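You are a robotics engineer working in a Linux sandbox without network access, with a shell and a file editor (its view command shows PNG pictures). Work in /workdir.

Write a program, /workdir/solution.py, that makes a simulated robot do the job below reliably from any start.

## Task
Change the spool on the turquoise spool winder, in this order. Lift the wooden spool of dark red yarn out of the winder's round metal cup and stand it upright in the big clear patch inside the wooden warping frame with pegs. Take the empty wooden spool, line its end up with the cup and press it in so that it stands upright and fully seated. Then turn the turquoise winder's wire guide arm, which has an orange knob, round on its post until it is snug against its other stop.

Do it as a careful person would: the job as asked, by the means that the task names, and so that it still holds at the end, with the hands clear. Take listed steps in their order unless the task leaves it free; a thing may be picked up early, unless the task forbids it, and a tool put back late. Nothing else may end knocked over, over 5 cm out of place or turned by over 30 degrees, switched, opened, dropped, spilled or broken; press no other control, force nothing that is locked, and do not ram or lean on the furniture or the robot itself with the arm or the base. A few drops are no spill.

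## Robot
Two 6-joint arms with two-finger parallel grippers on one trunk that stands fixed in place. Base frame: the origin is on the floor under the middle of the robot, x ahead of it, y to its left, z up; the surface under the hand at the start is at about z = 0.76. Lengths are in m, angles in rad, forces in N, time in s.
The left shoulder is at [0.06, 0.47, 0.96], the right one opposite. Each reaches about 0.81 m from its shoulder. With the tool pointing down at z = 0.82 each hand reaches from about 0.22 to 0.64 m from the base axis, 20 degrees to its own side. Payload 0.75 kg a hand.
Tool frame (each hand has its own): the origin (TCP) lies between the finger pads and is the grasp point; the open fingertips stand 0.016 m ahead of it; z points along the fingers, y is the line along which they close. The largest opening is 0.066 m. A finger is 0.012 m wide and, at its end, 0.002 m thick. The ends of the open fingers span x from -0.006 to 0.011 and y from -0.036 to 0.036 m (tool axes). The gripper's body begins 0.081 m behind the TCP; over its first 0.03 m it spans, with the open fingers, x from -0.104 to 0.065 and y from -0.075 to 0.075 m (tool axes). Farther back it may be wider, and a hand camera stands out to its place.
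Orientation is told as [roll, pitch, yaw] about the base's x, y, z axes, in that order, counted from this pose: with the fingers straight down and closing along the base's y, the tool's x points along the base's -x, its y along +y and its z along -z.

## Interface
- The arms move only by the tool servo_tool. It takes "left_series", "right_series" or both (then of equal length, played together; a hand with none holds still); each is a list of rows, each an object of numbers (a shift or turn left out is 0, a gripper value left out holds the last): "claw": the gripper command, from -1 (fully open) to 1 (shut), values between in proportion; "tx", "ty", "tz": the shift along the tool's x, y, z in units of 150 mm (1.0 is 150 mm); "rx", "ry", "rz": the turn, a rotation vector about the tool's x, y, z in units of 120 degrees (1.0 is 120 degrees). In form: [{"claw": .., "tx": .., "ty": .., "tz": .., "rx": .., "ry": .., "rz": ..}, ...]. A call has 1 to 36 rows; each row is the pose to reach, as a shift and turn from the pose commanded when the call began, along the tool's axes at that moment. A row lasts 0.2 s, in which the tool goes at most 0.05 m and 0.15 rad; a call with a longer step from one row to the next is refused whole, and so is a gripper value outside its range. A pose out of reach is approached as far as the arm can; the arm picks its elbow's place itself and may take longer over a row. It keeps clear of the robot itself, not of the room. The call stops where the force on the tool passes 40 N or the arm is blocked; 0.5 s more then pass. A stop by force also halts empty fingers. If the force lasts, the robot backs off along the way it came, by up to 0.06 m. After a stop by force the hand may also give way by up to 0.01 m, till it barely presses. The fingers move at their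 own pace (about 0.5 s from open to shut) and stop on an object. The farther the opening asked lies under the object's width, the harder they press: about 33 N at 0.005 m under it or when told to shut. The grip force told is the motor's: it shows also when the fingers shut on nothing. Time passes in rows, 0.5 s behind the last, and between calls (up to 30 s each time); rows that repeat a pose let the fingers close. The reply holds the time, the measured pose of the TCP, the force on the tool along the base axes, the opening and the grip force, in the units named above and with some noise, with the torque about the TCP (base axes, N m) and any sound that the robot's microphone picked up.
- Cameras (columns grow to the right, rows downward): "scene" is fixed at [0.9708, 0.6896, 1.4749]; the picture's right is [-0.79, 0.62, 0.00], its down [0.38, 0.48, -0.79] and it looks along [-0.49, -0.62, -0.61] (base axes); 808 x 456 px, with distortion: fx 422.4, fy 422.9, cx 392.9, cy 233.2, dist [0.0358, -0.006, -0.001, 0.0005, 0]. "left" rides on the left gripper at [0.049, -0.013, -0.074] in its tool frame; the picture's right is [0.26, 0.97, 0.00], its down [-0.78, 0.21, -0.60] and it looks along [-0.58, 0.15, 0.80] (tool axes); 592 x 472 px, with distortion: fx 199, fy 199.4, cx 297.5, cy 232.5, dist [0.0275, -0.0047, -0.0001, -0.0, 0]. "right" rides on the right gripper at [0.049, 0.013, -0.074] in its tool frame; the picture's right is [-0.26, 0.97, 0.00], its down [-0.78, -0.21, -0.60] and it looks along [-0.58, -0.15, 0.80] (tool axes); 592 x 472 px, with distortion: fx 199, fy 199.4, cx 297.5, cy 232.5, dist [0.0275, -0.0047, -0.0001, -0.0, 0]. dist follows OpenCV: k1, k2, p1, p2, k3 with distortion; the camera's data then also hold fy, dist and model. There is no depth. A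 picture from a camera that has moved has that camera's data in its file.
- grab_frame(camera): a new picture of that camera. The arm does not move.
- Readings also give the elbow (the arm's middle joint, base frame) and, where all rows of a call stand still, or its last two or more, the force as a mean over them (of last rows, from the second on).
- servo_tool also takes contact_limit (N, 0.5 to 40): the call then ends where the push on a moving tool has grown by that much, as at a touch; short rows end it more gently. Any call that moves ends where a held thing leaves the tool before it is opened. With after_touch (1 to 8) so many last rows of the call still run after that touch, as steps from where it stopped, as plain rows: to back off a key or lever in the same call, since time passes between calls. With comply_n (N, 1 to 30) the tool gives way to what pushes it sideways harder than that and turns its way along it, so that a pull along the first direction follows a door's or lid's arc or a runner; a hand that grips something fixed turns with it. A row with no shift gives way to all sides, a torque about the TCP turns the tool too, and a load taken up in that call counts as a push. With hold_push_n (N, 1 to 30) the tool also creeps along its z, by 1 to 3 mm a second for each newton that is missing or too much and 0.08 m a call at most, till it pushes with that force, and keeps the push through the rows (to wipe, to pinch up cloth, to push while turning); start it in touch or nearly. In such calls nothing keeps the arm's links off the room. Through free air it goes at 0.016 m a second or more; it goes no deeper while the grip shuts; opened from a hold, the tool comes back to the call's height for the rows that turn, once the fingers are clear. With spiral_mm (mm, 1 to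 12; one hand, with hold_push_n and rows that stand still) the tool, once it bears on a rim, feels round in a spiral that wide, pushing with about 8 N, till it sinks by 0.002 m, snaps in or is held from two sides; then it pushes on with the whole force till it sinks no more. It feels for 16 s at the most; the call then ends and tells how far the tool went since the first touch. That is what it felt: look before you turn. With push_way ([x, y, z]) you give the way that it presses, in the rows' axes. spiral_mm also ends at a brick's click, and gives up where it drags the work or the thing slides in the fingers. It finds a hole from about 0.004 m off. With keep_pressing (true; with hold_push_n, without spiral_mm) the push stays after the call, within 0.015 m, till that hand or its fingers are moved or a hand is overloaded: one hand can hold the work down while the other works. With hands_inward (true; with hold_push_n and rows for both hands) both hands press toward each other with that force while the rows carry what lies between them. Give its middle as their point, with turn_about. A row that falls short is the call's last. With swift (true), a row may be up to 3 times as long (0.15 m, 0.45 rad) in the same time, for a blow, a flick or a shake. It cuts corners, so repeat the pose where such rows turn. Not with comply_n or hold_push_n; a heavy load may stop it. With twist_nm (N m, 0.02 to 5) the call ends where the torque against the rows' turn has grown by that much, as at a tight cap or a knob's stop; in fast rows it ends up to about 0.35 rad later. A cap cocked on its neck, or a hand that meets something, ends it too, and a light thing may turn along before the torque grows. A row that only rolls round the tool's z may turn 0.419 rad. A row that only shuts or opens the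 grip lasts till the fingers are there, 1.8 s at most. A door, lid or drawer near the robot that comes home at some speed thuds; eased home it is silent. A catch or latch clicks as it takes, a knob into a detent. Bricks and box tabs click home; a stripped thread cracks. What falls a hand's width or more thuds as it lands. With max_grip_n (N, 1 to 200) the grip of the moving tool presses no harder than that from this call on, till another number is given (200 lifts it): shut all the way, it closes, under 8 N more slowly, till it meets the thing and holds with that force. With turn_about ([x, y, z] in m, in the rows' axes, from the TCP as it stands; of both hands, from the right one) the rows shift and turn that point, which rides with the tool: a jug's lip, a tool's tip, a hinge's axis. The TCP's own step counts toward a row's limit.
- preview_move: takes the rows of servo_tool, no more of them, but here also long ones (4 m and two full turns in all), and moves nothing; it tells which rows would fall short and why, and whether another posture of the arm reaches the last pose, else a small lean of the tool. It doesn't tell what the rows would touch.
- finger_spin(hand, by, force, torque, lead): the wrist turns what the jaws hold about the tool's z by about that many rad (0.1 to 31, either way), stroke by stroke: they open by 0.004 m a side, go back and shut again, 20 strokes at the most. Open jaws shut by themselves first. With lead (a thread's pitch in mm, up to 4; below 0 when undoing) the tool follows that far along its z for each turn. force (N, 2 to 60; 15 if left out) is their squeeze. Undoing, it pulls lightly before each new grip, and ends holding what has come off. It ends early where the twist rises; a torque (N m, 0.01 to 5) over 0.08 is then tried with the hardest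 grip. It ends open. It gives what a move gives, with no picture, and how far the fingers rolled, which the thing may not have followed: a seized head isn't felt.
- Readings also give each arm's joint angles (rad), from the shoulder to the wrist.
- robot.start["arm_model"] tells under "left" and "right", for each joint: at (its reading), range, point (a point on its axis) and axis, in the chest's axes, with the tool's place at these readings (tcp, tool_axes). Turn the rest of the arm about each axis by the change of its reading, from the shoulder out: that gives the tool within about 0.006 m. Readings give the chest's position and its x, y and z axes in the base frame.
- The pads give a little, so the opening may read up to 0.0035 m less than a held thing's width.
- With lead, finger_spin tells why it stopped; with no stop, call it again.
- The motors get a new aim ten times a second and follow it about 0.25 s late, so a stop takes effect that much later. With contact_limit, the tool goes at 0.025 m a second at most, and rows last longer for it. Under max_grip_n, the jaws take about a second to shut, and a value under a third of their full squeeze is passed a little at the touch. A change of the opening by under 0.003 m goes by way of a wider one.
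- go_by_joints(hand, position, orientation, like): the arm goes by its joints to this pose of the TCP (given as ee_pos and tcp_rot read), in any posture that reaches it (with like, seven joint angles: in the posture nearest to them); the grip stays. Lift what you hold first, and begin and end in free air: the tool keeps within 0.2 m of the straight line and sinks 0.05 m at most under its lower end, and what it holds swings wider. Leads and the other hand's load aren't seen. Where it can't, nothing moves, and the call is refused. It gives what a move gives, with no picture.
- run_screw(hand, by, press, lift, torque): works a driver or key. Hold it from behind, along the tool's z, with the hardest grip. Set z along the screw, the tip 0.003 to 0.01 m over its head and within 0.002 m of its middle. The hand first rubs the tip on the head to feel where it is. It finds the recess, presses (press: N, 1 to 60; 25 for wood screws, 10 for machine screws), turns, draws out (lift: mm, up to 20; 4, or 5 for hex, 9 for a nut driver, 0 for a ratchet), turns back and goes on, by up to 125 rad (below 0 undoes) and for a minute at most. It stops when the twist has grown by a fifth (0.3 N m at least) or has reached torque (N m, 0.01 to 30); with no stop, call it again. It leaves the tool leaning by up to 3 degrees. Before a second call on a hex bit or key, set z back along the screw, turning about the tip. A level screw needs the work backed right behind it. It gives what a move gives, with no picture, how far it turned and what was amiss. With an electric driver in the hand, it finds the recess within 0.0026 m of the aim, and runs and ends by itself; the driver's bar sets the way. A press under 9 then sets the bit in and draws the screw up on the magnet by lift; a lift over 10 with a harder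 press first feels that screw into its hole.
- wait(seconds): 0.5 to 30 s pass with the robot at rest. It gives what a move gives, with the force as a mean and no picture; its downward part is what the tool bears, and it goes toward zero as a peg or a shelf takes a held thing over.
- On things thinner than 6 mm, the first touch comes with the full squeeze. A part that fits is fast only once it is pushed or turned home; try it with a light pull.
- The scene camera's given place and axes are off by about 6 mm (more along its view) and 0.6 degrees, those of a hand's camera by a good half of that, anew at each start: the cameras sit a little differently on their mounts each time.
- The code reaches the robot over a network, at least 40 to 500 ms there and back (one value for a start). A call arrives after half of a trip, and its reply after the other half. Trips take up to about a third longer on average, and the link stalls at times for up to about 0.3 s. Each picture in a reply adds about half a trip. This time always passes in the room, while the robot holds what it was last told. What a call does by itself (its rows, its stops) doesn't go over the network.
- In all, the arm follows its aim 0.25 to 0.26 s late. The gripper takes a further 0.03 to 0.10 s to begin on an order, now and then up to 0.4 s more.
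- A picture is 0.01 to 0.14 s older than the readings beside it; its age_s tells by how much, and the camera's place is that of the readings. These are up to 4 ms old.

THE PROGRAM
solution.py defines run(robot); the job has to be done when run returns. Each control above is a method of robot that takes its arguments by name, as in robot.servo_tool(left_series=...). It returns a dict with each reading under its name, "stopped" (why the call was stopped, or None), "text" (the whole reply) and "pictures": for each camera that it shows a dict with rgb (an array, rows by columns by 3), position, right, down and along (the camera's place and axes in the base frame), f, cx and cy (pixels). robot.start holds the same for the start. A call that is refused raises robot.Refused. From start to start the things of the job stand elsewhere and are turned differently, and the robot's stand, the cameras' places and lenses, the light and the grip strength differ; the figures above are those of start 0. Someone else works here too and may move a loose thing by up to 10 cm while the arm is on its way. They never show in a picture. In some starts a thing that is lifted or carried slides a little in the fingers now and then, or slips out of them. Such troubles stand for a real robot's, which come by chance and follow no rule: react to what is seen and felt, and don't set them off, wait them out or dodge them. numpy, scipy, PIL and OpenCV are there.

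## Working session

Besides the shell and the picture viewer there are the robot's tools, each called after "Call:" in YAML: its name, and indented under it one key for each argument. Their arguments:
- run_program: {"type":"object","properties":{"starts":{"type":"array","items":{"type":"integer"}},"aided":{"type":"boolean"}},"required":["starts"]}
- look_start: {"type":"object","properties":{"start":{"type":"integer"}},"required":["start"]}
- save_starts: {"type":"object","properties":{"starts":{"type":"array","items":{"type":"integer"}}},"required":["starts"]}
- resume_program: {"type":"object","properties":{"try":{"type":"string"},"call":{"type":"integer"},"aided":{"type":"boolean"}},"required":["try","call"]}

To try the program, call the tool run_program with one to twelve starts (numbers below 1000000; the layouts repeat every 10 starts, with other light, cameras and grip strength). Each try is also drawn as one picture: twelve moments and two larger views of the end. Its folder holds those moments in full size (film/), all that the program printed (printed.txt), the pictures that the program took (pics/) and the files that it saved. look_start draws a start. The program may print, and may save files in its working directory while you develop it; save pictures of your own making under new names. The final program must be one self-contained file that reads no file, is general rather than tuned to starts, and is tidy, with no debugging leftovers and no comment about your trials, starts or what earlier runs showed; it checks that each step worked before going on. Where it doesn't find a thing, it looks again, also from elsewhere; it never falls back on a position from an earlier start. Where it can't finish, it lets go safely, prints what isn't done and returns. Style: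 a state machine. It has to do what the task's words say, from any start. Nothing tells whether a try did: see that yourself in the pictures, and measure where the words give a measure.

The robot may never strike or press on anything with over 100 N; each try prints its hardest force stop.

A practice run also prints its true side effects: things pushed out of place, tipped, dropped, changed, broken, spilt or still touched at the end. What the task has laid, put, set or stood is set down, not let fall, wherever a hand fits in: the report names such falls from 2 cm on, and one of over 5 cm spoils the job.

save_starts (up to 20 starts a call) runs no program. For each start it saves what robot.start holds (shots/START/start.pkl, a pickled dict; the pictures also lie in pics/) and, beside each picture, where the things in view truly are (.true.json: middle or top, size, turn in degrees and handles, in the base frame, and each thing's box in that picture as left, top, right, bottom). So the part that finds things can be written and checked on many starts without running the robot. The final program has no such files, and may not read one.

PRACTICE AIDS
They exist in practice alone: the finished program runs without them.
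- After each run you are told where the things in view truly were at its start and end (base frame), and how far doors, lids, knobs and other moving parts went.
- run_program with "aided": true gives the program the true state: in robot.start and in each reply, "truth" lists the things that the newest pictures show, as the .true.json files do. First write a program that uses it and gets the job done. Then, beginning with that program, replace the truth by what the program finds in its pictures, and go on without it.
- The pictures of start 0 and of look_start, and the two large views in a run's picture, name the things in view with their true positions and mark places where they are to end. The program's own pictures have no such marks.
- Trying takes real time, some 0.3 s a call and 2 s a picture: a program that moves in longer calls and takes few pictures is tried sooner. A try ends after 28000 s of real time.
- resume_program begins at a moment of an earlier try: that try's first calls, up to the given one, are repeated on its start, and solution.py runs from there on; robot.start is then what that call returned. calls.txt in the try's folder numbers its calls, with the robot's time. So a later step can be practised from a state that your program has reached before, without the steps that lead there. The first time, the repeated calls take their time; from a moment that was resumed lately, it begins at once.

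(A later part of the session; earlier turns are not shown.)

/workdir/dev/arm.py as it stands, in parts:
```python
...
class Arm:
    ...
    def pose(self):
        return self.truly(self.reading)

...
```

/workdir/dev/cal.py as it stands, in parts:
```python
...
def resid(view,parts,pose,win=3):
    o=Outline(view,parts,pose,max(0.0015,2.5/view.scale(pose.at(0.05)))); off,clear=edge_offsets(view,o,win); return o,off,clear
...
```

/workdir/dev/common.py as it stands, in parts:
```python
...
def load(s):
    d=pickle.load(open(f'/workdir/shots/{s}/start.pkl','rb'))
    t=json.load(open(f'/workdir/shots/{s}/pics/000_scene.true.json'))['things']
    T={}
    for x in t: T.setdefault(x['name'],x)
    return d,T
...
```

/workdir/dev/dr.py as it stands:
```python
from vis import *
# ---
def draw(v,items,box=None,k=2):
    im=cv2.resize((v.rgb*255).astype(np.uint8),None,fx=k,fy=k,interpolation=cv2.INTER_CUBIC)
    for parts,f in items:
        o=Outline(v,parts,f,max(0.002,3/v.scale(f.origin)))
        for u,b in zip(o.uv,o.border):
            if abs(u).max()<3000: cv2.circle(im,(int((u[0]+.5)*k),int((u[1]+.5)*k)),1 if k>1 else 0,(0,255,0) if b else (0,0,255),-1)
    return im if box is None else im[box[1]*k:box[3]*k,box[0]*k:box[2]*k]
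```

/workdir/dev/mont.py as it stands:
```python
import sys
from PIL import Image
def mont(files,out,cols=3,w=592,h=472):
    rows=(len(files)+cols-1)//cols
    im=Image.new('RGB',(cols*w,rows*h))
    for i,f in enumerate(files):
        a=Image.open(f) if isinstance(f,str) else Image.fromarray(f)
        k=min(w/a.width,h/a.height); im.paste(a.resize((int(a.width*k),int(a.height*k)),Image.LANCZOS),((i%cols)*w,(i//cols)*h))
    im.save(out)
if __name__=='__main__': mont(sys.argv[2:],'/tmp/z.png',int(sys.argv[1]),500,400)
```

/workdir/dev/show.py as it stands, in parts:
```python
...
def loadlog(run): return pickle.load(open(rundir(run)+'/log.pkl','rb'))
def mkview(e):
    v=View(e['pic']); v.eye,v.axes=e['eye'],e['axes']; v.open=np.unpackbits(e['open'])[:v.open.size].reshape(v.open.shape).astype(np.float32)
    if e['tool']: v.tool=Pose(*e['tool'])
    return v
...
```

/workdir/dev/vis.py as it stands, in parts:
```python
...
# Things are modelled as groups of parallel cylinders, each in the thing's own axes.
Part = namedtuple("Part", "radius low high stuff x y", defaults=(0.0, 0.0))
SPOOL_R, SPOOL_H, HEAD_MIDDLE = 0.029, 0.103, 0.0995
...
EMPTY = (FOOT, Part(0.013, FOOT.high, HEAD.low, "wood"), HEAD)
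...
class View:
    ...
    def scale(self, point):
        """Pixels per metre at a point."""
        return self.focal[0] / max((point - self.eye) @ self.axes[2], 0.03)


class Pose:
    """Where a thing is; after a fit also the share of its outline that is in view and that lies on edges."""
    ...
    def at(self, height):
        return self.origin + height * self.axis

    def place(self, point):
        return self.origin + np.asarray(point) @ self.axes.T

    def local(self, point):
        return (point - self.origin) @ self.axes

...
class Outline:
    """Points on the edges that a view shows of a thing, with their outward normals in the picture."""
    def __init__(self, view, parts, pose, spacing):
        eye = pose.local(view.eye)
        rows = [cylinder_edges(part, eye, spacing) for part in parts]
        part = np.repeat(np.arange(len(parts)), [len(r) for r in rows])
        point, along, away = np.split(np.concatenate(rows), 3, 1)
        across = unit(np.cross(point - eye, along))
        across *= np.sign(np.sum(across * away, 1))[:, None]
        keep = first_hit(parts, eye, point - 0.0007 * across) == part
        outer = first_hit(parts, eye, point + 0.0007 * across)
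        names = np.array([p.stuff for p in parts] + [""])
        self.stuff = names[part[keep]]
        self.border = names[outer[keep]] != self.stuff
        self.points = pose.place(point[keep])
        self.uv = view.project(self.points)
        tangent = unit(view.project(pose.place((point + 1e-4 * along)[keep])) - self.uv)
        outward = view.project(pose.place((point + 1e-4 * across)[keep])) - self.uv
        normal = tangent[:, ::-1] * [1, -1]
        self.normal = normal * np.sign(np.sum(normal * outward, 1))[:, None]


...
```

```bash
cd /workdir/dev && cat job.py dbg.py build.py sm.sh
```

```text
from find import *
from arm import *
# ---
GRASP_TILT, FLATTEST_OVER_PEGS = np.radians(50), np.radians(54)
PINCH = np.array([0.001, 0.0, -0.004])
HIGH = TABLE + 0.275
MOST_VISITS = 12


class Job:
    """The state machine. Each state does one step, checks it and returns the next state."""

    def __init__(self, robot):
        self.robot, self.left, self.right = robot, Arm(robot, "left"), Arm(robot, "right")
        self.todo = ["stand the red spool in the frame", "seat the empty spool in the cup", "swing the guide arm in"]
        self.scene = self.winder = self.frame = self.patch = None
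        self.parts, self.spool, self.hold = FULL, None, None
        self.pressed = self.swung = False

    # Looking around

    def park(self, arm):
        goal = stance([0.29, 1.1 * arm.shoulder[1], 1.1])
        if np.linalg.norm(arm.stance - goal) > 0.05:
            arm.travel(goal, HIGH)

    def overview(self):
        return View(self.robot.grab_frame(camera="scene")["pictures"]["scene"])

    def views(self):
        """Pictures of the table from one place after another."""
        yield self.overview()
        self.park(self.left)
        yield self.overview()
        for reach, tilt in ((0.33, 0.0), (0.50, 0.3), (0.22, -0.3)):
            for yaw in (-0.1, -0.6, -1.1):
                self.left.travel(stance(self.left.shoulder + reach * heading(yaw) + 0.12 * UP, tilt), HIGH)
                yield self.left.look()

    def search(self, what, find):
        for view in self.views():
            if found := find(view):
                return view, found
        raise Trouble(f"{what} is nowhere to be seen")

    def study_winder(self, arm, spool):
        """Calibrates an arm on the winder, seen from several stances; gives the winder's pose."""
        parts, guess, sightings = winder_with(spool), self.winder, []
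        out = arm.outward(guess.origin)
        for back, height, tilt, roll in ((0.12, 0.18, 25, 0), (0.13, 0.15, 45, 20), (0.15, 0.17, 10, -20),
                                         (0.11, 0.15, 40, -25), (0.09, 0.16, 30, 25), (0.17, 0.15, 35, 0)):
            goal = stance(self.winder.at(height) - back * out, np.radians(tilt), np.radians(roll))
            arm.travel(arm.reachable(goal), 0.0 if sightings else HIGH, claw=OPEN)
            view = arm.look()
            skews = lattice((0.08, 0.08), 0.08) if not sightings else lattice((0.0, 0.0), 1.0)
            leads = [seek(view, parts, Pose(guess.origin, turn(twist * out + roll * view.tool.axis) @ guess.axes),
                          (0.02, 0.02, 0.01) if sightings else (0.055, 0.055, 0.02), 0.005) for twist, roll in skews]
            fits = [refine(view, parts, refine(view, parts, pose, first=0.009)) for _, pose in leads]
            match, fit = best_of((fit.match, fit) for fit in fits if fit.seen > 0.4)
            if match > GOOD_MATCH:
                sightings.append((view, fit))
                guess = fit
            if len(sightings) == 3:
                winder, miss = arm.calibrate(sightings, TABLE + CUP_FLOOR)
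                if miss < 0.005:
                    return winder
                break
        raise Trouble(f"the {arm.side} camera doesn't show the winder clearly")

    # Handling a spool

    def gripping(self):
        return self.hold is not None and 0.045 < self.left.width < 0.062

    def check_hold(self):
        """Makes sure that the spool is still in the fingers, and sees how it lies there."""
        if not self.gripping():
            raise Trouble("the spool isn't in the fingers")
        view = self.left.look(fingers_hide=False)
        fit = locate(view, self.parts, view.tool.carrying(self.hold), 0.012)
        if not fit:
            raise Trouble("the spool doesn't show in the fingers")
        fit = refine(view, self.parts, fit, first=0.003)
        self.hold = view.tool.inverse().carrying(fit)
        rim = heading(np.linspace(0, 2 * np.pi, 24))
        for part in self.parts:
            view.hide(fit.place(np.r_[part.radius * rim + part.low * UP, part.radius * rim + part.high * UP]))
        return view

    def foot(self):
        return self.left.pose.carrying(self.hold).origin

    def foot_at(self, point, flattest=np.pi):
        return self.left.putting(point, self.hold.axis, self.hold.origin, flattest)

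    def near_head(self, back, height, tilt):
        """A stance of the left hand before and over the head of the standing spool."""
        point = self.spool.at(HEAD_MIDDLE) - back * self.left.outward(self.spool.origin) + height * UP
        return self.left.putting(point, up_in_tool(tilt), PINCH)

    def lower(self, goal, depth):
        """Goes down from a stance in short steps till something bears the spool; tells whether something did."""
        for drop in np.arange(0.005, depth, 0.005):
            step = goal - stance(drop * UP)
            self.left.go(step, free=False)
            if not self.gripping():
                raise Trouble("the spool isn't in the fingers")
            if self.left.stance[2] - step[2] > 0.0055:
                return True
        return False

    def let_go(self):
        """Opens the left hand and takes it straight up."""
        self.spool, self.hold = Pose(self.foot()), None
        self.left.rest()
        self.left.rest(4, claw=OPEN)
        self.left.go(self.left.reachable(self.left.stance + stance(0.07 * UP)), pace=0.012)

    # States

    def survey(self):
        self.park(self.right)
        _, self.winder = self.search("the winder", find_winder)
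        self.scene, self.frame = self.search("the warping frame", find_frame)
        near = self.study_winder(self.left, FULL)
        self.frame = self.frame.shifted((near.origin - self.winder.origin) * [1, 1, 0])
        self.winder = self.spool = near
        return self.find_patch

    def find_patch(self):
        arm, views = self.left, [self.scene]
        nearest = min(frame_corners(self.frame), key=lambda corner: np.linalg.norm(corner - arm.shoulder))
        for back, side, tilt in ((0.19, -0.03, 0.4), (0.23, 0.05, 0.3), (0.24, -0.10, 0.6)):
            out = arm.outward(nearest)
            arm.travel(arm.reachable(stance(nearest + 0.3 * UP - back * out + side * np.cross(UP, out), tilt)), HIGH)
            view = arm.look()
            views.append(view)
            pegs = sorted(FRAME, key=lambda peg: np.linalg.norm(self.frame.place([peg.x, peg.y, 0]) - view.eye))[:7]
            if fit := locate(view, pegs, self.frame, 0.035, STANDING):
                corners = frame_corners(fit)
                crowded = [clutter(views, corner) for corner in corners]
                print("  # clutter", np.array(crowded) * 100)
                if min(crowded) < 0.5 * max(crowded):
                    self.frame, self.patch = fit, np.r_[corners[np.argmin(crowded)][:2], TABLE]
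                    return self.find_spool
        raise Trouble("no clear patch shows in the frame")

    def find_spool(self):
        """Sees where the spool in question is, and picks the step that it needs."""
        arm = self.left
        if self.spool is None:
            _, self.spool = self.search("the spool", lambda view: find_standing(view, self.parts))
        point = self.spool.origin + 0.2 * UP - 0.09 * arm.outward(self.spool.origin)
        goal = arm.reachable(arm.bringing(point, np.radians(30), 0.0))
        arm.travel(goal, HIGH if np.linalg.norm((goal - arm.stance)[:2]) > 0.13 else 0.0, claw=OPEN)
        view = arm.look()
        self.spool = locate(view, self.parts, self.spool, 0.025) or find_standing(view, self.parts)
        if not self.spool:
            raise Trouble("the spool isn't where it was")
        upright = angle(self.spool.axis, UP) < np.radians(6)
        if self.parts is FULL and upright and np.linalg.norm(self.spool.origin - self.patch) < 0.03:
            self.todo.pop(0)
            self.parts, self.spool = EMPTY, None
            return self.find_spool
        if self.parts is EMPTY and upright and self.pressed:
            if np.all(np.abs(self.winder.local(self.spool.at(SPOOL_H / 2)) - SPOOL_H / 2 * UP) < 0.006):
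                self.todo.pop(0)
                return self.reach_guide
        return self.take_spool

    def take_spool(self):
        arm, self.pressed = self.left, False
        for back, height, tilt, span in ((0.022, 0.05, GRASP_TILT - 0.12, 0.015), (0.0, 0.0, GRASP_TILT, 0.008)):
            arm.settle(self.near_head(back, height, tilt), 0.003)
            fit = locate(arm.look(), self.parts, self.spool, span)
            if not fit:
                raise Trouble("the spool isn't where it was")
            self.spool = fit
        goal = self.near_head(0.0, 0.0, GRASP_TILT)
        if np.linalg.norm((goal - arm.stance)[:3]) > 0.0015:
            arm.settle(goal)
        self.hold = arm.pose.inverse().carrying(self.spool)
        arm.rest(4, claw=SHUT)
        self.check_hold()
        arm.go(arm.stance + stance(0.034 * UP), pace=0.006)
        return self.stand_spool if self.parts is FULL else self.seat_spool

    def stand_spool(self):
        arm, out = self.left, self.left.outward(self.patch)

        def over(height, back=0.0):
            return self.foot_at(self.patch + height * UP - back * out, FLATTEST_OVER_PEGS)

        self.check_hold()
        arm.travel(over(0.175, 0.08), HIGH, pace=0.025)
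        self.check_hold()
        arm.go(over(0.07), over(0.035), pace=0.015)
        self.check_hold()
        arm.settle(over(0.015), 0.003)
        if not self.lower(over(0.015), 0.04):
            raise Trouble("the spool doesn't touch the table")
        self.let_go()
        return self.find_spool

    def seat_spool(self):
        arm, out = self.left, self.left.outward(self.winder.origin)
        self.check_hold()
        arm.travel(self.foot_at(self.winder.at(0.055) - 0.06 * out + 0.06 * np.cross(out, UP)), HIGH - 0.03, pace=0.025)
        fit = locate(self.check_hold(), winder_with(()), self.winder, 0.012, UPRIGHT)
        if fit:
            print("  # CUP", (fit.at(0.01) - self.winder.at(0.01)) @ turn(bearing_of(out) * UP) * 1e3, fit.match)
        spots = self.winder.origin + lattice((0.008, 0.008, 0.0), 0.0005)
        chance = np.exp(-np.linalg.norm(spots - self.winder.origin, axis=1) / 0.0015)
        arm.go(self.foot_at(self.winder.at(0.04)), pace=0.015)
        for _ in range(25):
            self.check_hold()
            over = self.foot_at(spots[np.argmax(chance)] + (CUP.high + 0.007) * UP)
            arm.settle(over, 0.0012)
            self.lower(over, 0.04)
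            print("  # TAP", (self.foot() - self.winder.origin) @ turn(bearing_of(out) * UP) * 1e3)
            if self.winder.local(self.foot())[2] < CUP.high / 2:
                arm.press(-10 * UP)
                self.pressed = True
                self.let_go()
                return self.find_spool
            chance *= 1 - 0.95 * np.exp(-(np.linalg.norm((spots - self.foot())[:, :2], axis=1) / 0.002) ** 4)
            arm.go(arm.stance + stance(0.006 * UP))
        raise Trouble("the spool doesn't go into the cup")

    def reach_guide(self):
        self.park(self.left)
        self.winder = self.study_winder(self.right, EMPTY)
        return self.swing_guide

    def swing_guide(self):
        arm = self.right

        def at_knob(swing, height=0.0):
            point = self.winder.place(POST + KNOB_ARM * heading(swing) + (0.094 + height) * UP)
            roll = bearing_of(point - arm.shoulder) - bearing_of(self.winder.axes[:, 0]) - GUIDE_SWING / 2
            return arm.bringing(point, 0.0, (roll + np.pi / 2) % np.pi - np.pi / 2 + GUIDE_SWING / 2 - swing)

        arm.travel(at_knob(0.0, 0.06) - stance(0.03 * self.winder.axes[:, 0]), TABLE + 0.23, claw=OPEN)
        view = arm.look()
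        self.winder = locate(view, WINDER + EMPTY, self.winder, 0.012, (0.03, 0.03, 0.03, 0.003, 0.003, 0.003)) or self.winder
        score, swing = guide_swing(view, self.winder, EMPTY)
        print("  # GUIDE", score, np.degrees(swing))
        if score < 0.2:
            raise Trouble("the knob doesn't show")
        if self.swung and swing > GUIDE_SWING - np.radians(5):
            self.todo.pop(0)
            return self.finish
        arm.go(at_knob(swing, 0.035), claw=claw_for(0.045))
        arm.settle(at_knob(swing), 0.002)
        arm.rest(8, claw=SHUT, max_grip_n=12)
        if abs(arm.width - 2 * KNOB.radius) > 0.005:
            raise Trouble("the knob isn't in the fingers")
        step = np.radians(4)
        arm.go(*map(at_knob, np.linspace(swing, max(swing, GUIDE_SWING - 2 * step), 14)[1:]), free=False)
        for swing in GUIDE_SWING + step * np.arange(-1, 4):
            heard = "click" in str(arm.reply.get("heard"))
            arm.go(at_knob(swing), free=False)
            if heard or np.linalg.norm((arm.stance - at_knob(swing))[:2]) > 0.005:
                break
        self.swung = True
        arm.rest(4, claw=claw_for(0.04))
        arm.go(arm.stance + stance(0.06 * UP), pace=0.012)
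        return self.swing_guide

    def regroup(self):
        """After trouble: goes on from what the hands hold and what is known."""
        if self.gripping():
            return self.stand_spool if self.parts is FULL else self.seat_spool
        if self.hold:
            self.let_go()
        for arm in (self.left, self.right):
            if arm.stance[2] < TABLE + 0.22:
                arm.rest(4, claw=OPEN)
                arm.go(arm.reachable(arm.stance + stance(0.07 * UP)), pace=0.012)
        return self.survey if self.patch is None else self.find_spool if len(self.todo) > 1 else self.reach_guide

    def give_up(self):
        return self.finish

    def finish(self):
        self.park(self.right)
        self.park(self.left)


def run(robot):
    job, visits = Job(robot), Counter()
    state = job.survey
    while state:
        visits[state] += 1
        if visits[job.regroup] > 4 and not visits[job.give_up]:
            state = job.give_up
            continue
        try:
            state = state()
        except (Trouble, robot.Refused) as trouble:
            print(f"{state.__name__}: {trouble}")
            state = None if visits[job.finish] else job.regroup
    print("Not done: " + "; ".join(job.todo) if job.todo else "Done.")
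# ---
import pickle as _pk, sys as _sys, io as _io, time as _time
_LOG=[]; _N=[0]; _T={}; _EV=[]
np.set_printoptions(precision=1,suppress=True,linewidth=200)
_send=Arm.send
def _line(self,what):
    r=self.reply; h=self.side
    extra={a:b for a,b in r.items() if not a.startswith(('left_','right_','chest','left joints','right joints')) and a not in ('text','pictures','truth','clock','stopped')}
    tr=''
    for t in r.get('truth',[]):
        if 'centre' in t: _T[t['name']]=t
        if t['name'] in ('full spool','empty spool') and h=='left' and np.linalg.norm(self.pose.origin-t['centre'])<0.3: tr+=' %s%s/%s'%(t['name'][0],np.round(np.array(t['centre'])*1e3).astype(int),t['tilt'])
        if t['name'].endswith('guide arm') and h=='right': tr+=' g%s'%t['now']
    g=getattr(self,'_goal',None); self._goal=None; k=np.array([1e3,1e3,1e3,57.3,57.3])
    print('  #',h[0],what,'t%.1f'%r['clock'],self.stance*k,'' if g is None else 'miss %s'%((self.stance-g)*k)[:3],'F',np.array(r[h+'_wrist_force']).round().astype(int),'w%.1f/%.0f'%(self.width*1e3,r[h+'_gripper_force']),r['stopped'] or '',extra or '',tr)
def _dsend(self,*a,**k):
    try: return _send(self,*a,**k)
    finally: _line(self,_sys._getframe(1).f_code.co_name)
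Arm.send=_dsend
_go=Arm.go
def _dgo(self,*g,**k):
    self._goal=g[-1]; return _go(self,*g,**k)
Arm.go=_dgo
_vinit=View.__init__
def _dinit(self,p):
    _vinit(self,p); self.pic=p; _N[0]+=1; self.n=_N[0]; self.truth=dict(_T)
View.__init__=_dinit
_refine=refine; _S=['']
def refine(view,parts,pose,*a,**k):
    f=_refine(view,parts,pose,*a,**k); t=getattr(view,'tool',None)
    _LOG.append(dict(n=view.n,state=_S[0],truth=view.truth,pic=view.pic,eye=view.eye,axes=view.axes,open=np.packbits(view.open>0),tool=t and (t.origin,t.axes),read=t and (view.read.origin,view.read.axes),parts=[tuple(p) for p in parts],prior=(pose.origin,pose.axes),fit=(f.origin,f.axes,f.match,f.seen)))
    print('  # fit',len(_LOG)-1,'v%d'%view.n,len(parts),parts[min(1,len(parts)-1)].stuff,f.origin*1e3,np.degrees(Rot.from_matrix(f.axes).as_rotvec() if len(parts)>3 else f.axis),'m%.2f s%.2f'%(f.match,f.seen))
    return f
_cal=Arm.calibrate
def _dcal(self,s,h):
    p,m=_cal(self,s,h); print('  # CAL',self.side,np.degrees(self.offsets),'mount',(self.mount.origin-self.given_mount.origin)*1e3,'->',p.origin*1e3,'yaw %.1f miss %.1f'%(np.degrees(bearing_of(p.axes[:,0])),m*1e3),' '.join('%.2f'%f.match for _,f in s)); return p,m
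Arm.calibrate=_dcal
_ch=Job.check_hold
def _dch(self,*a):
    v=_ch(self,*a); print('  # HOLD',self.hold.at(HEAD_MIDDLE)*1e3,'tilt %.1f side %.1f m%.2f'%(np.degrees(np.arctan2(-self.hold.axis[0],-self.hold.axis[2])),np.degrees(self.hold.axis[1]),self.hold.match)); return v
Job.check_hold=_dch
def _wrap(n):
    f=getattr(Job,n)
    def g(self):
        _S[0]=n; print('  # STATE',n,'cpu %.0f'%_time.process_time()); return f(self)
    g.__name__=n; setattr(Job,n,g)
_ns=list(vars(Job))
for _n in _ns[_ns.index('survey'):]:
    if not _n.startswith('_'): _wrap(_n)
_run=run
def run(robot):
    real=_sys.stdout; buf=_sys.stdout=_io.StringIO()
    try: _run(robot)
    finally:
        _sys.stdout=real; import re
        open('trace.txt','w').write(re.sub(r'\[ ','[',re.sub(' +',' ',buf.getvalue().replace('  # ','')))); _pk.dump(_LOG,open('log.pkl','wb'))
        print('\n'.join(l for l in buf.getvalue().splitlines() if not l.startswith('  #')))
import sys
def body(f): s=open('/workdir/dev/'+f).read(); return s.split('# ---\n',1)[-1].strip('\n')
fs=['vis.py','find.py','arm.py','job.py']+sys.argv[1:]
open('/workdir/solution.py','w').write('\n\n\n'.join(map(body,fs))+'\n')
for d in /workdir/runs/$1_*; do echo "== $(basename $d)"; grep -v "^fit\|^. go\|^STATE\|^. rest" $d/trace.txt | cut -c1-140; done
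```

```bash
cd /workdir/dev && cat show.py cal.py common.py; ls /workdir /workdir/runs* | head -60
```

```text
import sys,glob,pickle
from dr import *
from mont import mont
def rundir(run):
    run,_,s=str(run).partition('.'); return glob.glob('/workdir/runs/%03d_start%s'%(int(run),s or '*'))[0]
def loadlog(run): return pickle.load(open(rundir(run)+'/log.pkl','rb'))
def mkview(e):
    v=View(e['pic']); v.eye,v.axes=e['eye'],e['axes']; v.open=np.unpackbits(e['open'])[:v.open.size].reshape(v.open.shape).astype(np.float32)
    if e['tool']: v.tool=Pose(*e['tool'])
    return v
if __name__=='__main__':
    out=[]
    for a in sys.argv[1:]:
        run,_,ids=a.partition(':'); L=loadlog(run)
        for i in ([int(x) for x in ids.split(',')] if ids else [i for i,e in enumerate(L) if e['tool']]):
            e=L[i]; parts=[Part(*p) for p in e['parts']]
            im=draw(mkview(e),[(parts,Pose(*e['fit']))],((130,0,470,255) if len(parts)<5 else (60,0,540,360)) if e['tool'] else None).copy()
            cv2.putText(im,'%s:%d m%.2f'%(run,i,e['fit'][2]),(5,im.shape[0]-10),0,im.shape[0]/450,(255,255,0),2); out.append(im)
    c=2 if len(out)<=4 else 3 if len(out)<=6 else 4 if len(out)<=16 else 6
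    w=min(600,1560//c); mont(out,'/tmp/z.png',min(c,len(out)),w,w*3//4)
from show import *
from find import *
import vis
np.set_printoptions(precision=1,suppress=True,linewidth=200)
def resid(view,parts,pose,win=3):
    o=Outline(view,parts,pose,max(0.0015,2.5/view.scale(pose.at(0.05)))); off,clear=edge_offsets(view,o,win); return o,off,clear
def calibrate(items,fixed=(),iters=6,win0=5):
    """items: (view,[names],pose); P: name->Part; joint fit of dims (radius,low,high,x,y) and poses"""
    for it in range(iters):
        names=list(P); n=5*len(names); H=np.zeros((n+6*len(items),)*2); g=np.zeros(len(H)); win=max(2.5,win0-it)
        for k,(v,ns,pose) in enumerate(items):
            parts=[P[a] for a in ns]; o,off,clear=resid(v,parts,pose,win); loc=pose.local(o.points)
            d=np.array([np.abs(np.hypot(loc[:,0]-p.x,loc[:,1]-p.y)-p.radius)+np.maximum(p.low-loc[:,2],0)+np.maximum(loc[:,2]-p.high,0) for p in parts]); idx=d.argmin(0)
            sl=lambda m:np.sum((v.project(o.points+1e-5*m)-o.uv)*o.normal,1)/1e-5
            J=np.zeros((len(off),len(H)))
            for i,(a,p) in enumerate(zip(ns,parts)):
                m=idx==i; j=5*names.index(a); rad=unit((loc-[p.x,p.y,0])*[1,1,0])@pose.axes.T
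                J[:,j]=m*sl(rad); J[:,j+1]=m*(np.abs(loc[:,2]-p.low)<1e-6)*sl(pose.axis); J[:,j+2]=m*(np.abs(loc[:,2]-p.high)<1e-6)*sl(pose.axis)
                J[:,j+3]=m*sl(pose.axes[:,0]); J[:,j+4]=m*sl(pose.axes[:,1])
            for c,e in enumerate(np.eye(3)): J[:,n+6*k+c]=sl(e); J[:,n+6*k+3+c]=sl(np.cross(e,o.points-pose.origin))
            w=clear*np.where(o.border,1,0.3)/(1+(off/(0.5*win))**2)**2; H+=J.T@(J*w[:,None]); g+=J.T@(w*off)
        reg=np.r_[[1e12 if (a in fixed or (a,f) in fixed) else 2e5 for a in names for f in 'rlhxy'],np.ones(6*len(items))*10]
        s=np.linalg.solve(H+np.diag(reg),g)
        for i,a in enumerate(names):
            p=P[a]; d=s[5*i:5*i+5]; P[a]=p._replace(radius=p.radius+d[0],low=p.low+d[1],high=p.high+d[2],x=p.x+d[3],y=p.y+d[4])
        for k,it_ in enumerate(items): d=s[n+6*k:n+6*k+6]; it_[2]=Pose(it_[2].origin+d[:3],turn(d[3:])@it_[2].axes)
    for a,p in P.items(): print(a,np.array([p.radius,p.low,p.high,p.x,p.y])*1e3)
    for v,ns,pose in items:
        f=refine(v,[P[a] for a in ns],pose); print(f.origin*1e3,np.degrees(Rot.from_matrix(f.axes).as_rotvec()),'m%.2f'%f.match)
P=dict(foot=FOOT,yarn=FULL[1],core=EMPTY[1],head=HEAD,cup=CUP,plate=WINDER[1],run=WINDER[2],zero=WINDER[3],knob=knob_at(0.0))
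W=['cup','plate','run','zero','knob']; F=['foot','yarn','head']; E=['foot','core','head']
if __name__=='__main__':
    L=loadlog(4); items=[[mkview(L[i]),ns,Pose(*L[i]['fit'])] for i,ns in ((2,F+W),(4,F+W),(5,F+W),(20,W),(24,W),(25,W),(26,W),(27,W))]
    for it in items: it[2]=refine(it[0],[P[a] for a in it[1]],it[2])
    calibrate(items,fixed=['foot','yarn','head','core']+[(a,f) for a in ('cup','run','zero','knob') for f in 'xy'],iters=14,win0=7)
    mont([draw(v,[([P[a] for a in ns],p)],(140,0,500,240),2) for v,ns,p in [items[i] for i in (0,1,3,4,5,7)]],'/tmp/z.png',3,600,400)
import json,pickle,numpy as np,cv2
from PIL import Image
def load(s):
    d=pickle.load(open(f'/workdir/shots/{s}/start.pkl','rb'))
    t=json.load(open(f'/workdir/shots/{s}/pics/000_scene.true.json'))['things']
    T={}
    for x in t: T.setdefault(x['name'],x)
    return d,T
def KD(p): return np.array([[p['f'],0,p['cx']],[0,p.get('fy',p['f']),p['cy']],[0,0,1.]]),np.array(p.get('dist',np.zeros(5)),float)
def Rc(p): return np.array([p['right'],p['down'],p['along']],float)
def proj(p,X):
    X=np.asarray(X,float).reshape(-1,3); K,D=KD(p)
    c=(X-np.array(p['position']))@Rc(p).T
    return cv2.projectPoints(c,np.zeros(3),np.zeros(3),K,D)[0].reshape(-1,2)
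def rays(p,uv):
    K,D=KD(p); n=cv2.undistortPoints(np.asarray(uv,float).reshape(-1,1,2),K,D).reshape(-1,2)
    r=np.c_[n,np.ones(len(n))]@Rc(p); return r/np.linalg.norm(r,axis=1)[:,None]
def onz(p,uv,z):
    r=rays(p,uv); o=np.array(p['position']); return o+r*((z-o[2])/r[:,2])[:,None]
def ortho(p,z,x0,x1,y0,y1,res):
    xs=np.arange(x0,x1,res); ys=np.arange(y1,y0,-res)
    X,Y=np.meshgrid(xs,ys)
    uv=proj(p,np.c_[X.ravel(),Y.ravel(),np.full(X.size,z)]).astype(np.float32).reshape(X.shape+(2,))
    return cv2.remap(p['rgb'],uv[...,0],uv[...,1],cv2.INTER_LINEAR)
/workdir:
dev
pics
runs
shots
solution.py
start0

/workdir/runs:
002_start0
003_start1
004_start0
005_start0
005_start1
005_start2
006_start0
007_start0
007_start1
008_start0
008_start3
009_start0
009_start7
009_start9
010_start7
011_start7
011_start9
```

```bash
cd /workdir/dev && export OMP_NUM_THREADS=1 && cat dr.py && grep -n "^fit\|HOLD\|STATE\|TAP" ../runs/011_start7/trace.txt | sed -n 55,110p | cut -c1-150 && python3 show.py 11.7:52,54,56,61
```

```text
from vis import *
# ---
def draw(v,items,box=None,k=2):
    im=cv2.resize((v.rgb*255).astype(np.uint8),None,fx=k,fy=k,interpolation=cv2.INTER_CUBIC)
    for parts,f in items:
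        o=Outline(v,parts,f,max(0.002,3/v.scale(f.origin)))
        for u,b in zip(o.uv,o.border):
            if abs(u).max()<3000: cv2.circle(im,(int((u[0]+.5)*k),int((u[1]+.5)*k)),1 if k>1 else 0,(0,255,0) if b else (0,0,255),-1)
    return im if box is None else im[box[1]*k:box[3]*k,box[0]*k:box[2]*k]
84:fit 42 v20 3 wood [370.8 228.9 776. ] [15.5 2.6 55.1] m0.20 s0.82
86:STATE regroup cpu 14
89:STATE find_spool cpu 14
91:fit 43 v21 3 wood [388.2 231.1 728.5] [11.8 0.8 56.1] m0.16 s1.00
92:fit 44 v21 3 wood [461.7 193.6 760. ] [0. -0. 57.3] m0.75 s1.00
93:fit 45 v21 3 wood [674.1 -232.6 760. ] [0. -0. 57.3] m0.35 s0.62
94:fit 46 v21 3 wood [696.1 -259.7 760. ] [0. -0. 57.3] m0.33 s0.70
95:fit 47 v21 3 wood [696.1 -259.7 760. ] [0. -0. 57.3] m0.33 s0.70
96:fit 48 v21 3 wood [723.1 461.4 760. ] [0. -0. 57.3] m0.29 s0.77
97:fit 49 v21 3 wood [759.3 -194.4 760. ] [0. -0. 57.3] m0.27 s1.00
98:fit 50 v21 3 wood [881.8 -131.2 760. ] [0. 0. 57.3] m0.35 s1.00
99:STATE take_spool cpu 15
101:fit 51 v22 3 wood [466.7 191.1 758.4] [0.7 -0.7 57.3] m0.85 s0.82
103:fit 52 v23 3 wood [468.8 189.6 759. ] [-1.1 0.2 57.3] m0.64 s0.70
106:fit 53 v24 3 wood [468.4 191. 757. ] [1.8 -1.1 57.3] m0.74 s0.82
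107:fit 54 v24 3 wood [468.4 191. 756.9] [1.8 -1.1 57.3] m0.74 s0.82
108:HOLD [-0.4 1. -0. ] tilt 52.2 side 0.1 m0.74
110:STATE seat_spool cpu 15
111:fit 55 v25 3 wood [464.7 192.5 790.5] [4. -2.1 57.1] m0.58 s0.80
112:fit 56 v25 3 wood [464.7 192.5 790.5] [4. -2.1 57.1] m0.58 s0.80
113:HOLD [-2.8 1.1 -0.6] tilt 54.2 side 0.4 m0.58
115:fit 57 v26 3 wood [348.9 -103.8 890.6] [0.1 0.3 57.3] m0.61 s0.80
116:fit 58 v26 3 wood [348.9 -103.8 890.6] [0.1 0.3 57.3] m0.61 s0.80
117:HOLD [-2.6 1.3 -0.8] tilt 54.2 side 0.5 m0.61
118:fit 59 v26 5 grey [436.6 -125.8 830.1] [-0. 0. 0.2] m0.58 s0.14
120:fit 60 v27 3 wood [430.4 -120.1 874.8] [-0.2 -0.1 57.3] m0.64 s0.79
121:fit 61 v27 3 wood [430.4 -120.1 874.8] [-0.2 -0.1 57.3] m0.64 s0.79
122:HOLD [-2.2 0.9 -1.5] tilt 54.0 side 0.2 m0.64
128:TAP [4.4 -0.4 13.4]
130:fit 62 v28 3 wood [433.8 -124.9 852.7] [-0.8 0.5 57.3] m0.67 s0.78
131:fit 63 v28 3 wood [433.9 -124.9 852.7] [-0.8 0.5 57.3] m0.67 s0.78
132:HOLD [-1.4 0.6 -2.1] tilt 54.3 side -0.3 m0.67
144:TAP [2.5 -1.3 1.6]
149:STATE find_spool cpu 17
151:fit 64 v29 3 wood [435.1 -127.7 833.3] [-1.2 1. 57.3] m0.93 s1.00
152:STATE reach_guide cpu 17
155:fit 65 v30 8 grey [434.6 -127.9 843. ] [-0.8 -2.6 2. ] m0.77 s0.93
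156:fit 66 v30 8 grey [434.6 -127.9 843. ] [-0.8 -2.6 2.1] m0.76 s0.93
157:fit 67 v30 8 grey [434.6 -127.9 843.1] [-0.8 -2.6 2. ] m0.78 s0.93
158:fit 68 v30 8 grey [434.6 -127.9 843.1] [-0.8 -2.6 2.1] m0.77 s0.93
159:fit 69 v30 8 grey [434.6 -127.9 843.1] [-0.8 -2.6 2.1] m0.77 s0.93
160:fit 70 v30 8 grey [434.6 -127.9 843.1] [-0.8 -2.6 2.1] m0.76 s0.93
161:fit 71 v30 8 grey [434.6 -127.9 843.1] [-0.8 -2.6 2.1] m0.77 s0.93
162:fit 72 v30 8 grey [434.6 -127.9 843.1] [-0.8 -2.6 2.1] m0.76 s0.93
163:fit 73 v30 8 grey [434.6 -127.9 843. ] [-0.8 -2.6 2.1] m0.77 s0.93
164:fit 74 v30 8 grey [434.6 -127.9 843.1] [-0.8 -2.6 2.1] m0.76 s0.93
165:fit 75 v30 8 grey [434.6 -127.9 843. ] [-0.8 -2.6 2.1] m0.77 s0.93
166:fit 76 v30 8 grey [434.6 -127.9 843.1] [-0.8 -2.6 2.1] m0.76 s0.93
167:fit 77 v30 8 grey [434.6 -127.9 843. ] [-0.8 -2.6 2.1] m0.76 s0.94
168:fit 78 v30 8 grey [434.6 -127.9 843. ] [-0.8 -2.6 2.1] m0.76 s0.93
169:fit 79 v30 8 grey [434.6 -127.9 843. ] [-0.8 -2.6 2. ] m0.78 s0.93
170:fit 80 v30 8 grey [434.6 -127.9 843. ] [-0.8 -2.6 2.1] m0.77 s0.93
171:fit 81 v30 8 grey [434.7 -127.6 842.4] [-0.6 -2.7 2. ] m0.78 s0.94
172:fit 82 v30 8 grey [434.6 -127.9 843. ] [-0.8 -2.6 2.1] m0.76 s0.93
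174:fit 83 v31 8 grey [429.5 -126.1 843.5] [-0.9 -3.1 2.7] m0.70 s0.80
175:fit 84 v31 8 grey [429.6 -126. 843.5] [-0.9 -3.1 2.7] m0.70 s0.80
```

View /tmp/z.png

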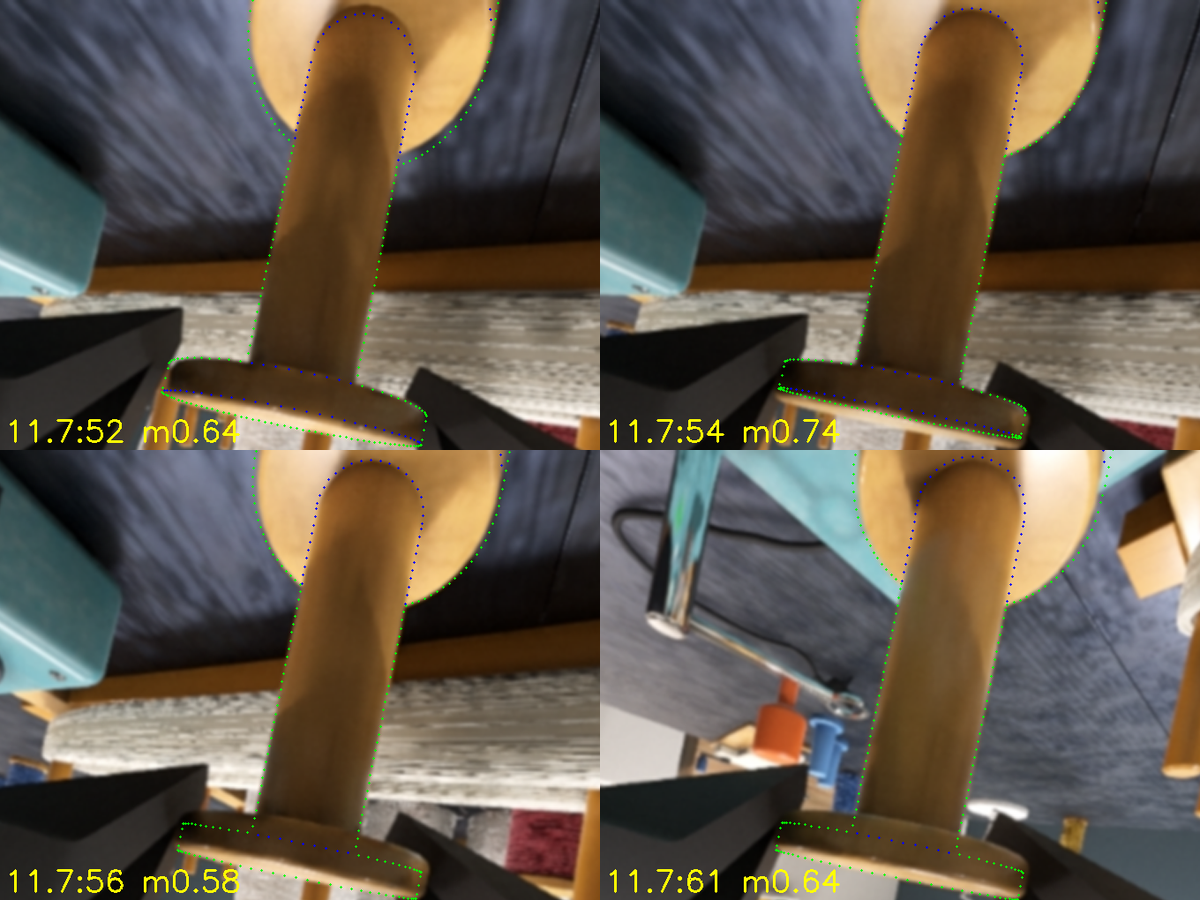

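```bash
cd /workdir/dev && export OMP_NUM_THREADS=1 && cat > h1.py <<'E'
from cal import *
L=loadlog('11.7')
out=[]
for i in (54,61):
    e=L[i]; v=mkview(e); f=Pose(*e['fit'])
    k=5; box=(210,180,400,275)
    im=cv2.resize((np.clip(v.rgb,0,1)**0.6*255).astype(np.uint8),None,fx=k,fy=k,interpolation=cv2.INTER_CUBIC)
    o,off,clear=resid(v,EMPTY,f,6)
    for u,n,d,c,b in zip(o.uv,o.normal,off,clear,o.border):
        p=tuple(((u+.5)*k).astype(int).tolist()); q=tuple(((u+.5+d*n)*k).astype(int).tolist())
        cv2.circle(im,p,1,(0,255,0) if b else (0,0,255),-1)
        if c>0.4: cv2.line(im,p,q,(255,0,0),1)
    out.append(im[box[1]*k:box[3]*k,box[0]*k:box[2]*k])
    w=cv2.resize((v.stuff['wood']*255).astype(np.uint8),None,fx=k,fy=k)[box[1]*k:box[3]*k,box[0]*k:box[2]*k]
    out.append(np.dstack([w]*3))
mont(out,'/tmp/z.png',2,780,390)
E
python3 h1.py
```

```text
(no output)
```

View /tmp/z.png

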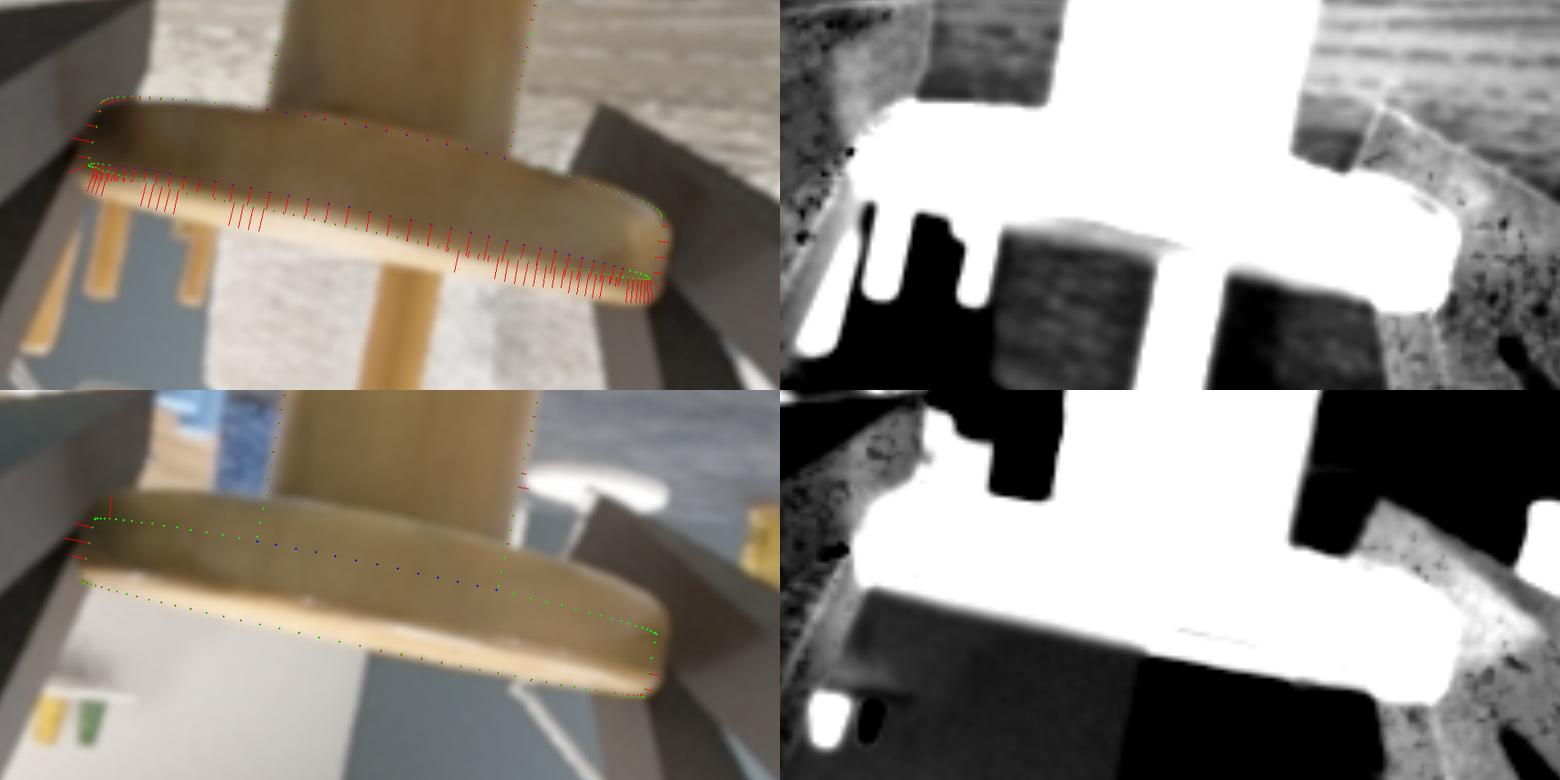

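```bash
cd /workdir/dev && export OMP_NUM_THREADS=1 && python3 - <<'E'
s=open('vis.py').read()
s=s.replace('''Part = namedtuple("Part", "radius low high stuff x y", defaults=(0.0, 0.0))''','''Part = namedtuple("Part", "radius low high stuff x y rounding", defaults=(0.0, 0.0, 0.0))''')
s=s.replace('''        self.points = pose.place(point[keep])
''','''        blunt = np.array([p.rounding for p in parts])[part] * (outer != part)
        point = point - (blunt * (np.abs(across[:, 2]) + np.hypot(across[:, 0], across[:, 1]) - 1))[:, None] * across
        self.points = pose.place(point[keep])
''')
open('vis.py','w').write(s)
s=open('cal.py').read()
s=s.replace("n=5*len(names)","n=6*len(names)").replace("j=5*names.index(a)","j=6*names.index(a)").replace("'rlhxy'","'rlhxyb'").replace("d=s[5*i:5*i+5]","d=s[6*i:6*i+6]").replace("y=p.y+d[4])","y=p.y+d[4],rounding=max(0,p.rounding+d[5]))")
s=s.replace("""                J[:,j+3]=""","""                o2=Outline(v,[q._replace(rounding=q.rounding+1e-4) for q in parts],pose,max(0.0015,2.5/v.scale(pose.at(0.05)))); J[:,j+5]=m*np.sum((o2.uv-o.uv)*o.normal,1)/1e-4
                J[:,j+3]=""")
s=s.replace("loc=pose.local(o.points)","loc=pose.local(Outline(v,[q._replace(rounding=0) for q in parts],pose,max(0.0015,2.5/v.scale(pose.at(0.05)))).points)")
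open('cal.py','w').write(s)
E
cat > h2.py <<'E'
from cal import *
from common import load
d,T=load(0); print({k:v for k,v in T.items() if 'spool' in k and 'winder' not in k})
for run in ('8.0','8.3','9.0','9.7','9.9','10.7','11.7','11.9'):
    try: L=loadlog(run)
    except Exception as e: print(run,e); continue
    last={}
    for i,e in enumerate(L):
        if e['tool'] and len(e['parts'])==3 and e['fit'][2]>0.5: last[e['n']]=i
    print(run,' '.join('%d:%s%s/%.0f'%(i,L[i]['parts'][1][3][0],L[i].get('state','')[:4],1e3*np.linalg.norm(Pose(*L[i]['fit']).at(0.1)-L[i]['eye'])) for i in last.values()))
E
python3 h2.py
```

```text
{'full spool': {'name': 'full spool', 'centre': [0.48, -0.08, 0.887], 'size': [0.058, 0.058, 0.103], 'yaw': -90.0, 'tilt': 0, 'foot_top_z': [0.836, 0.939], 'box': [344, 174, 369, 216]}, 'empty spool': {'name': 'empty spool', 'centre': [0.391, 0.205, 0.811], 'size': [0.058, 0.058, 0.103], 'yaw': -180.0, 'tilt': 0, 'foot_top_z': [0.76, 0.863], 'box': [444, 238, 473, 286]}}
8.0 
8.3 
9.0 
9.7 
9.9 
10.7 24:yfind/223 25:ytake/123 26:ytake/82 28:ytake/82 30:ystan/82 32:ystan/82 34:ystan/82 35:yfind/212 37:wfind/216 38:wtake/125 40:wfind/213 41:wtake/122 43:wfind/214 44:wtake/122 46:wfind/215 47:wtake/123 49:wfind/213 50:wtake/124
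11.7 24:yfind/224 25:ytake/124 26:ytake/82 28:ytake/83 30:ystan/83 32:ystan/83 34:ystan/83 35:yfind/213 41:wfind/212 44:wfind/282 51:wtake/129 52:wtake/82 54:wtake/87 56:wseat/88 58:wseat/88 61:wseat/87 63:wseat/86 64:wfind/220
11.9 24:yfind/216 25:ytake/117 26:ytake/76 28:ytake/78 30:ystan/78 32:ystan/78 34:ystan/77 35:yfind/206 41:wfind/199 42:wtake/116 43:wtake/76 45:wtake/79 47:wseat/80 49:wseat/78 52:wseat/76 53:wfind/209
```

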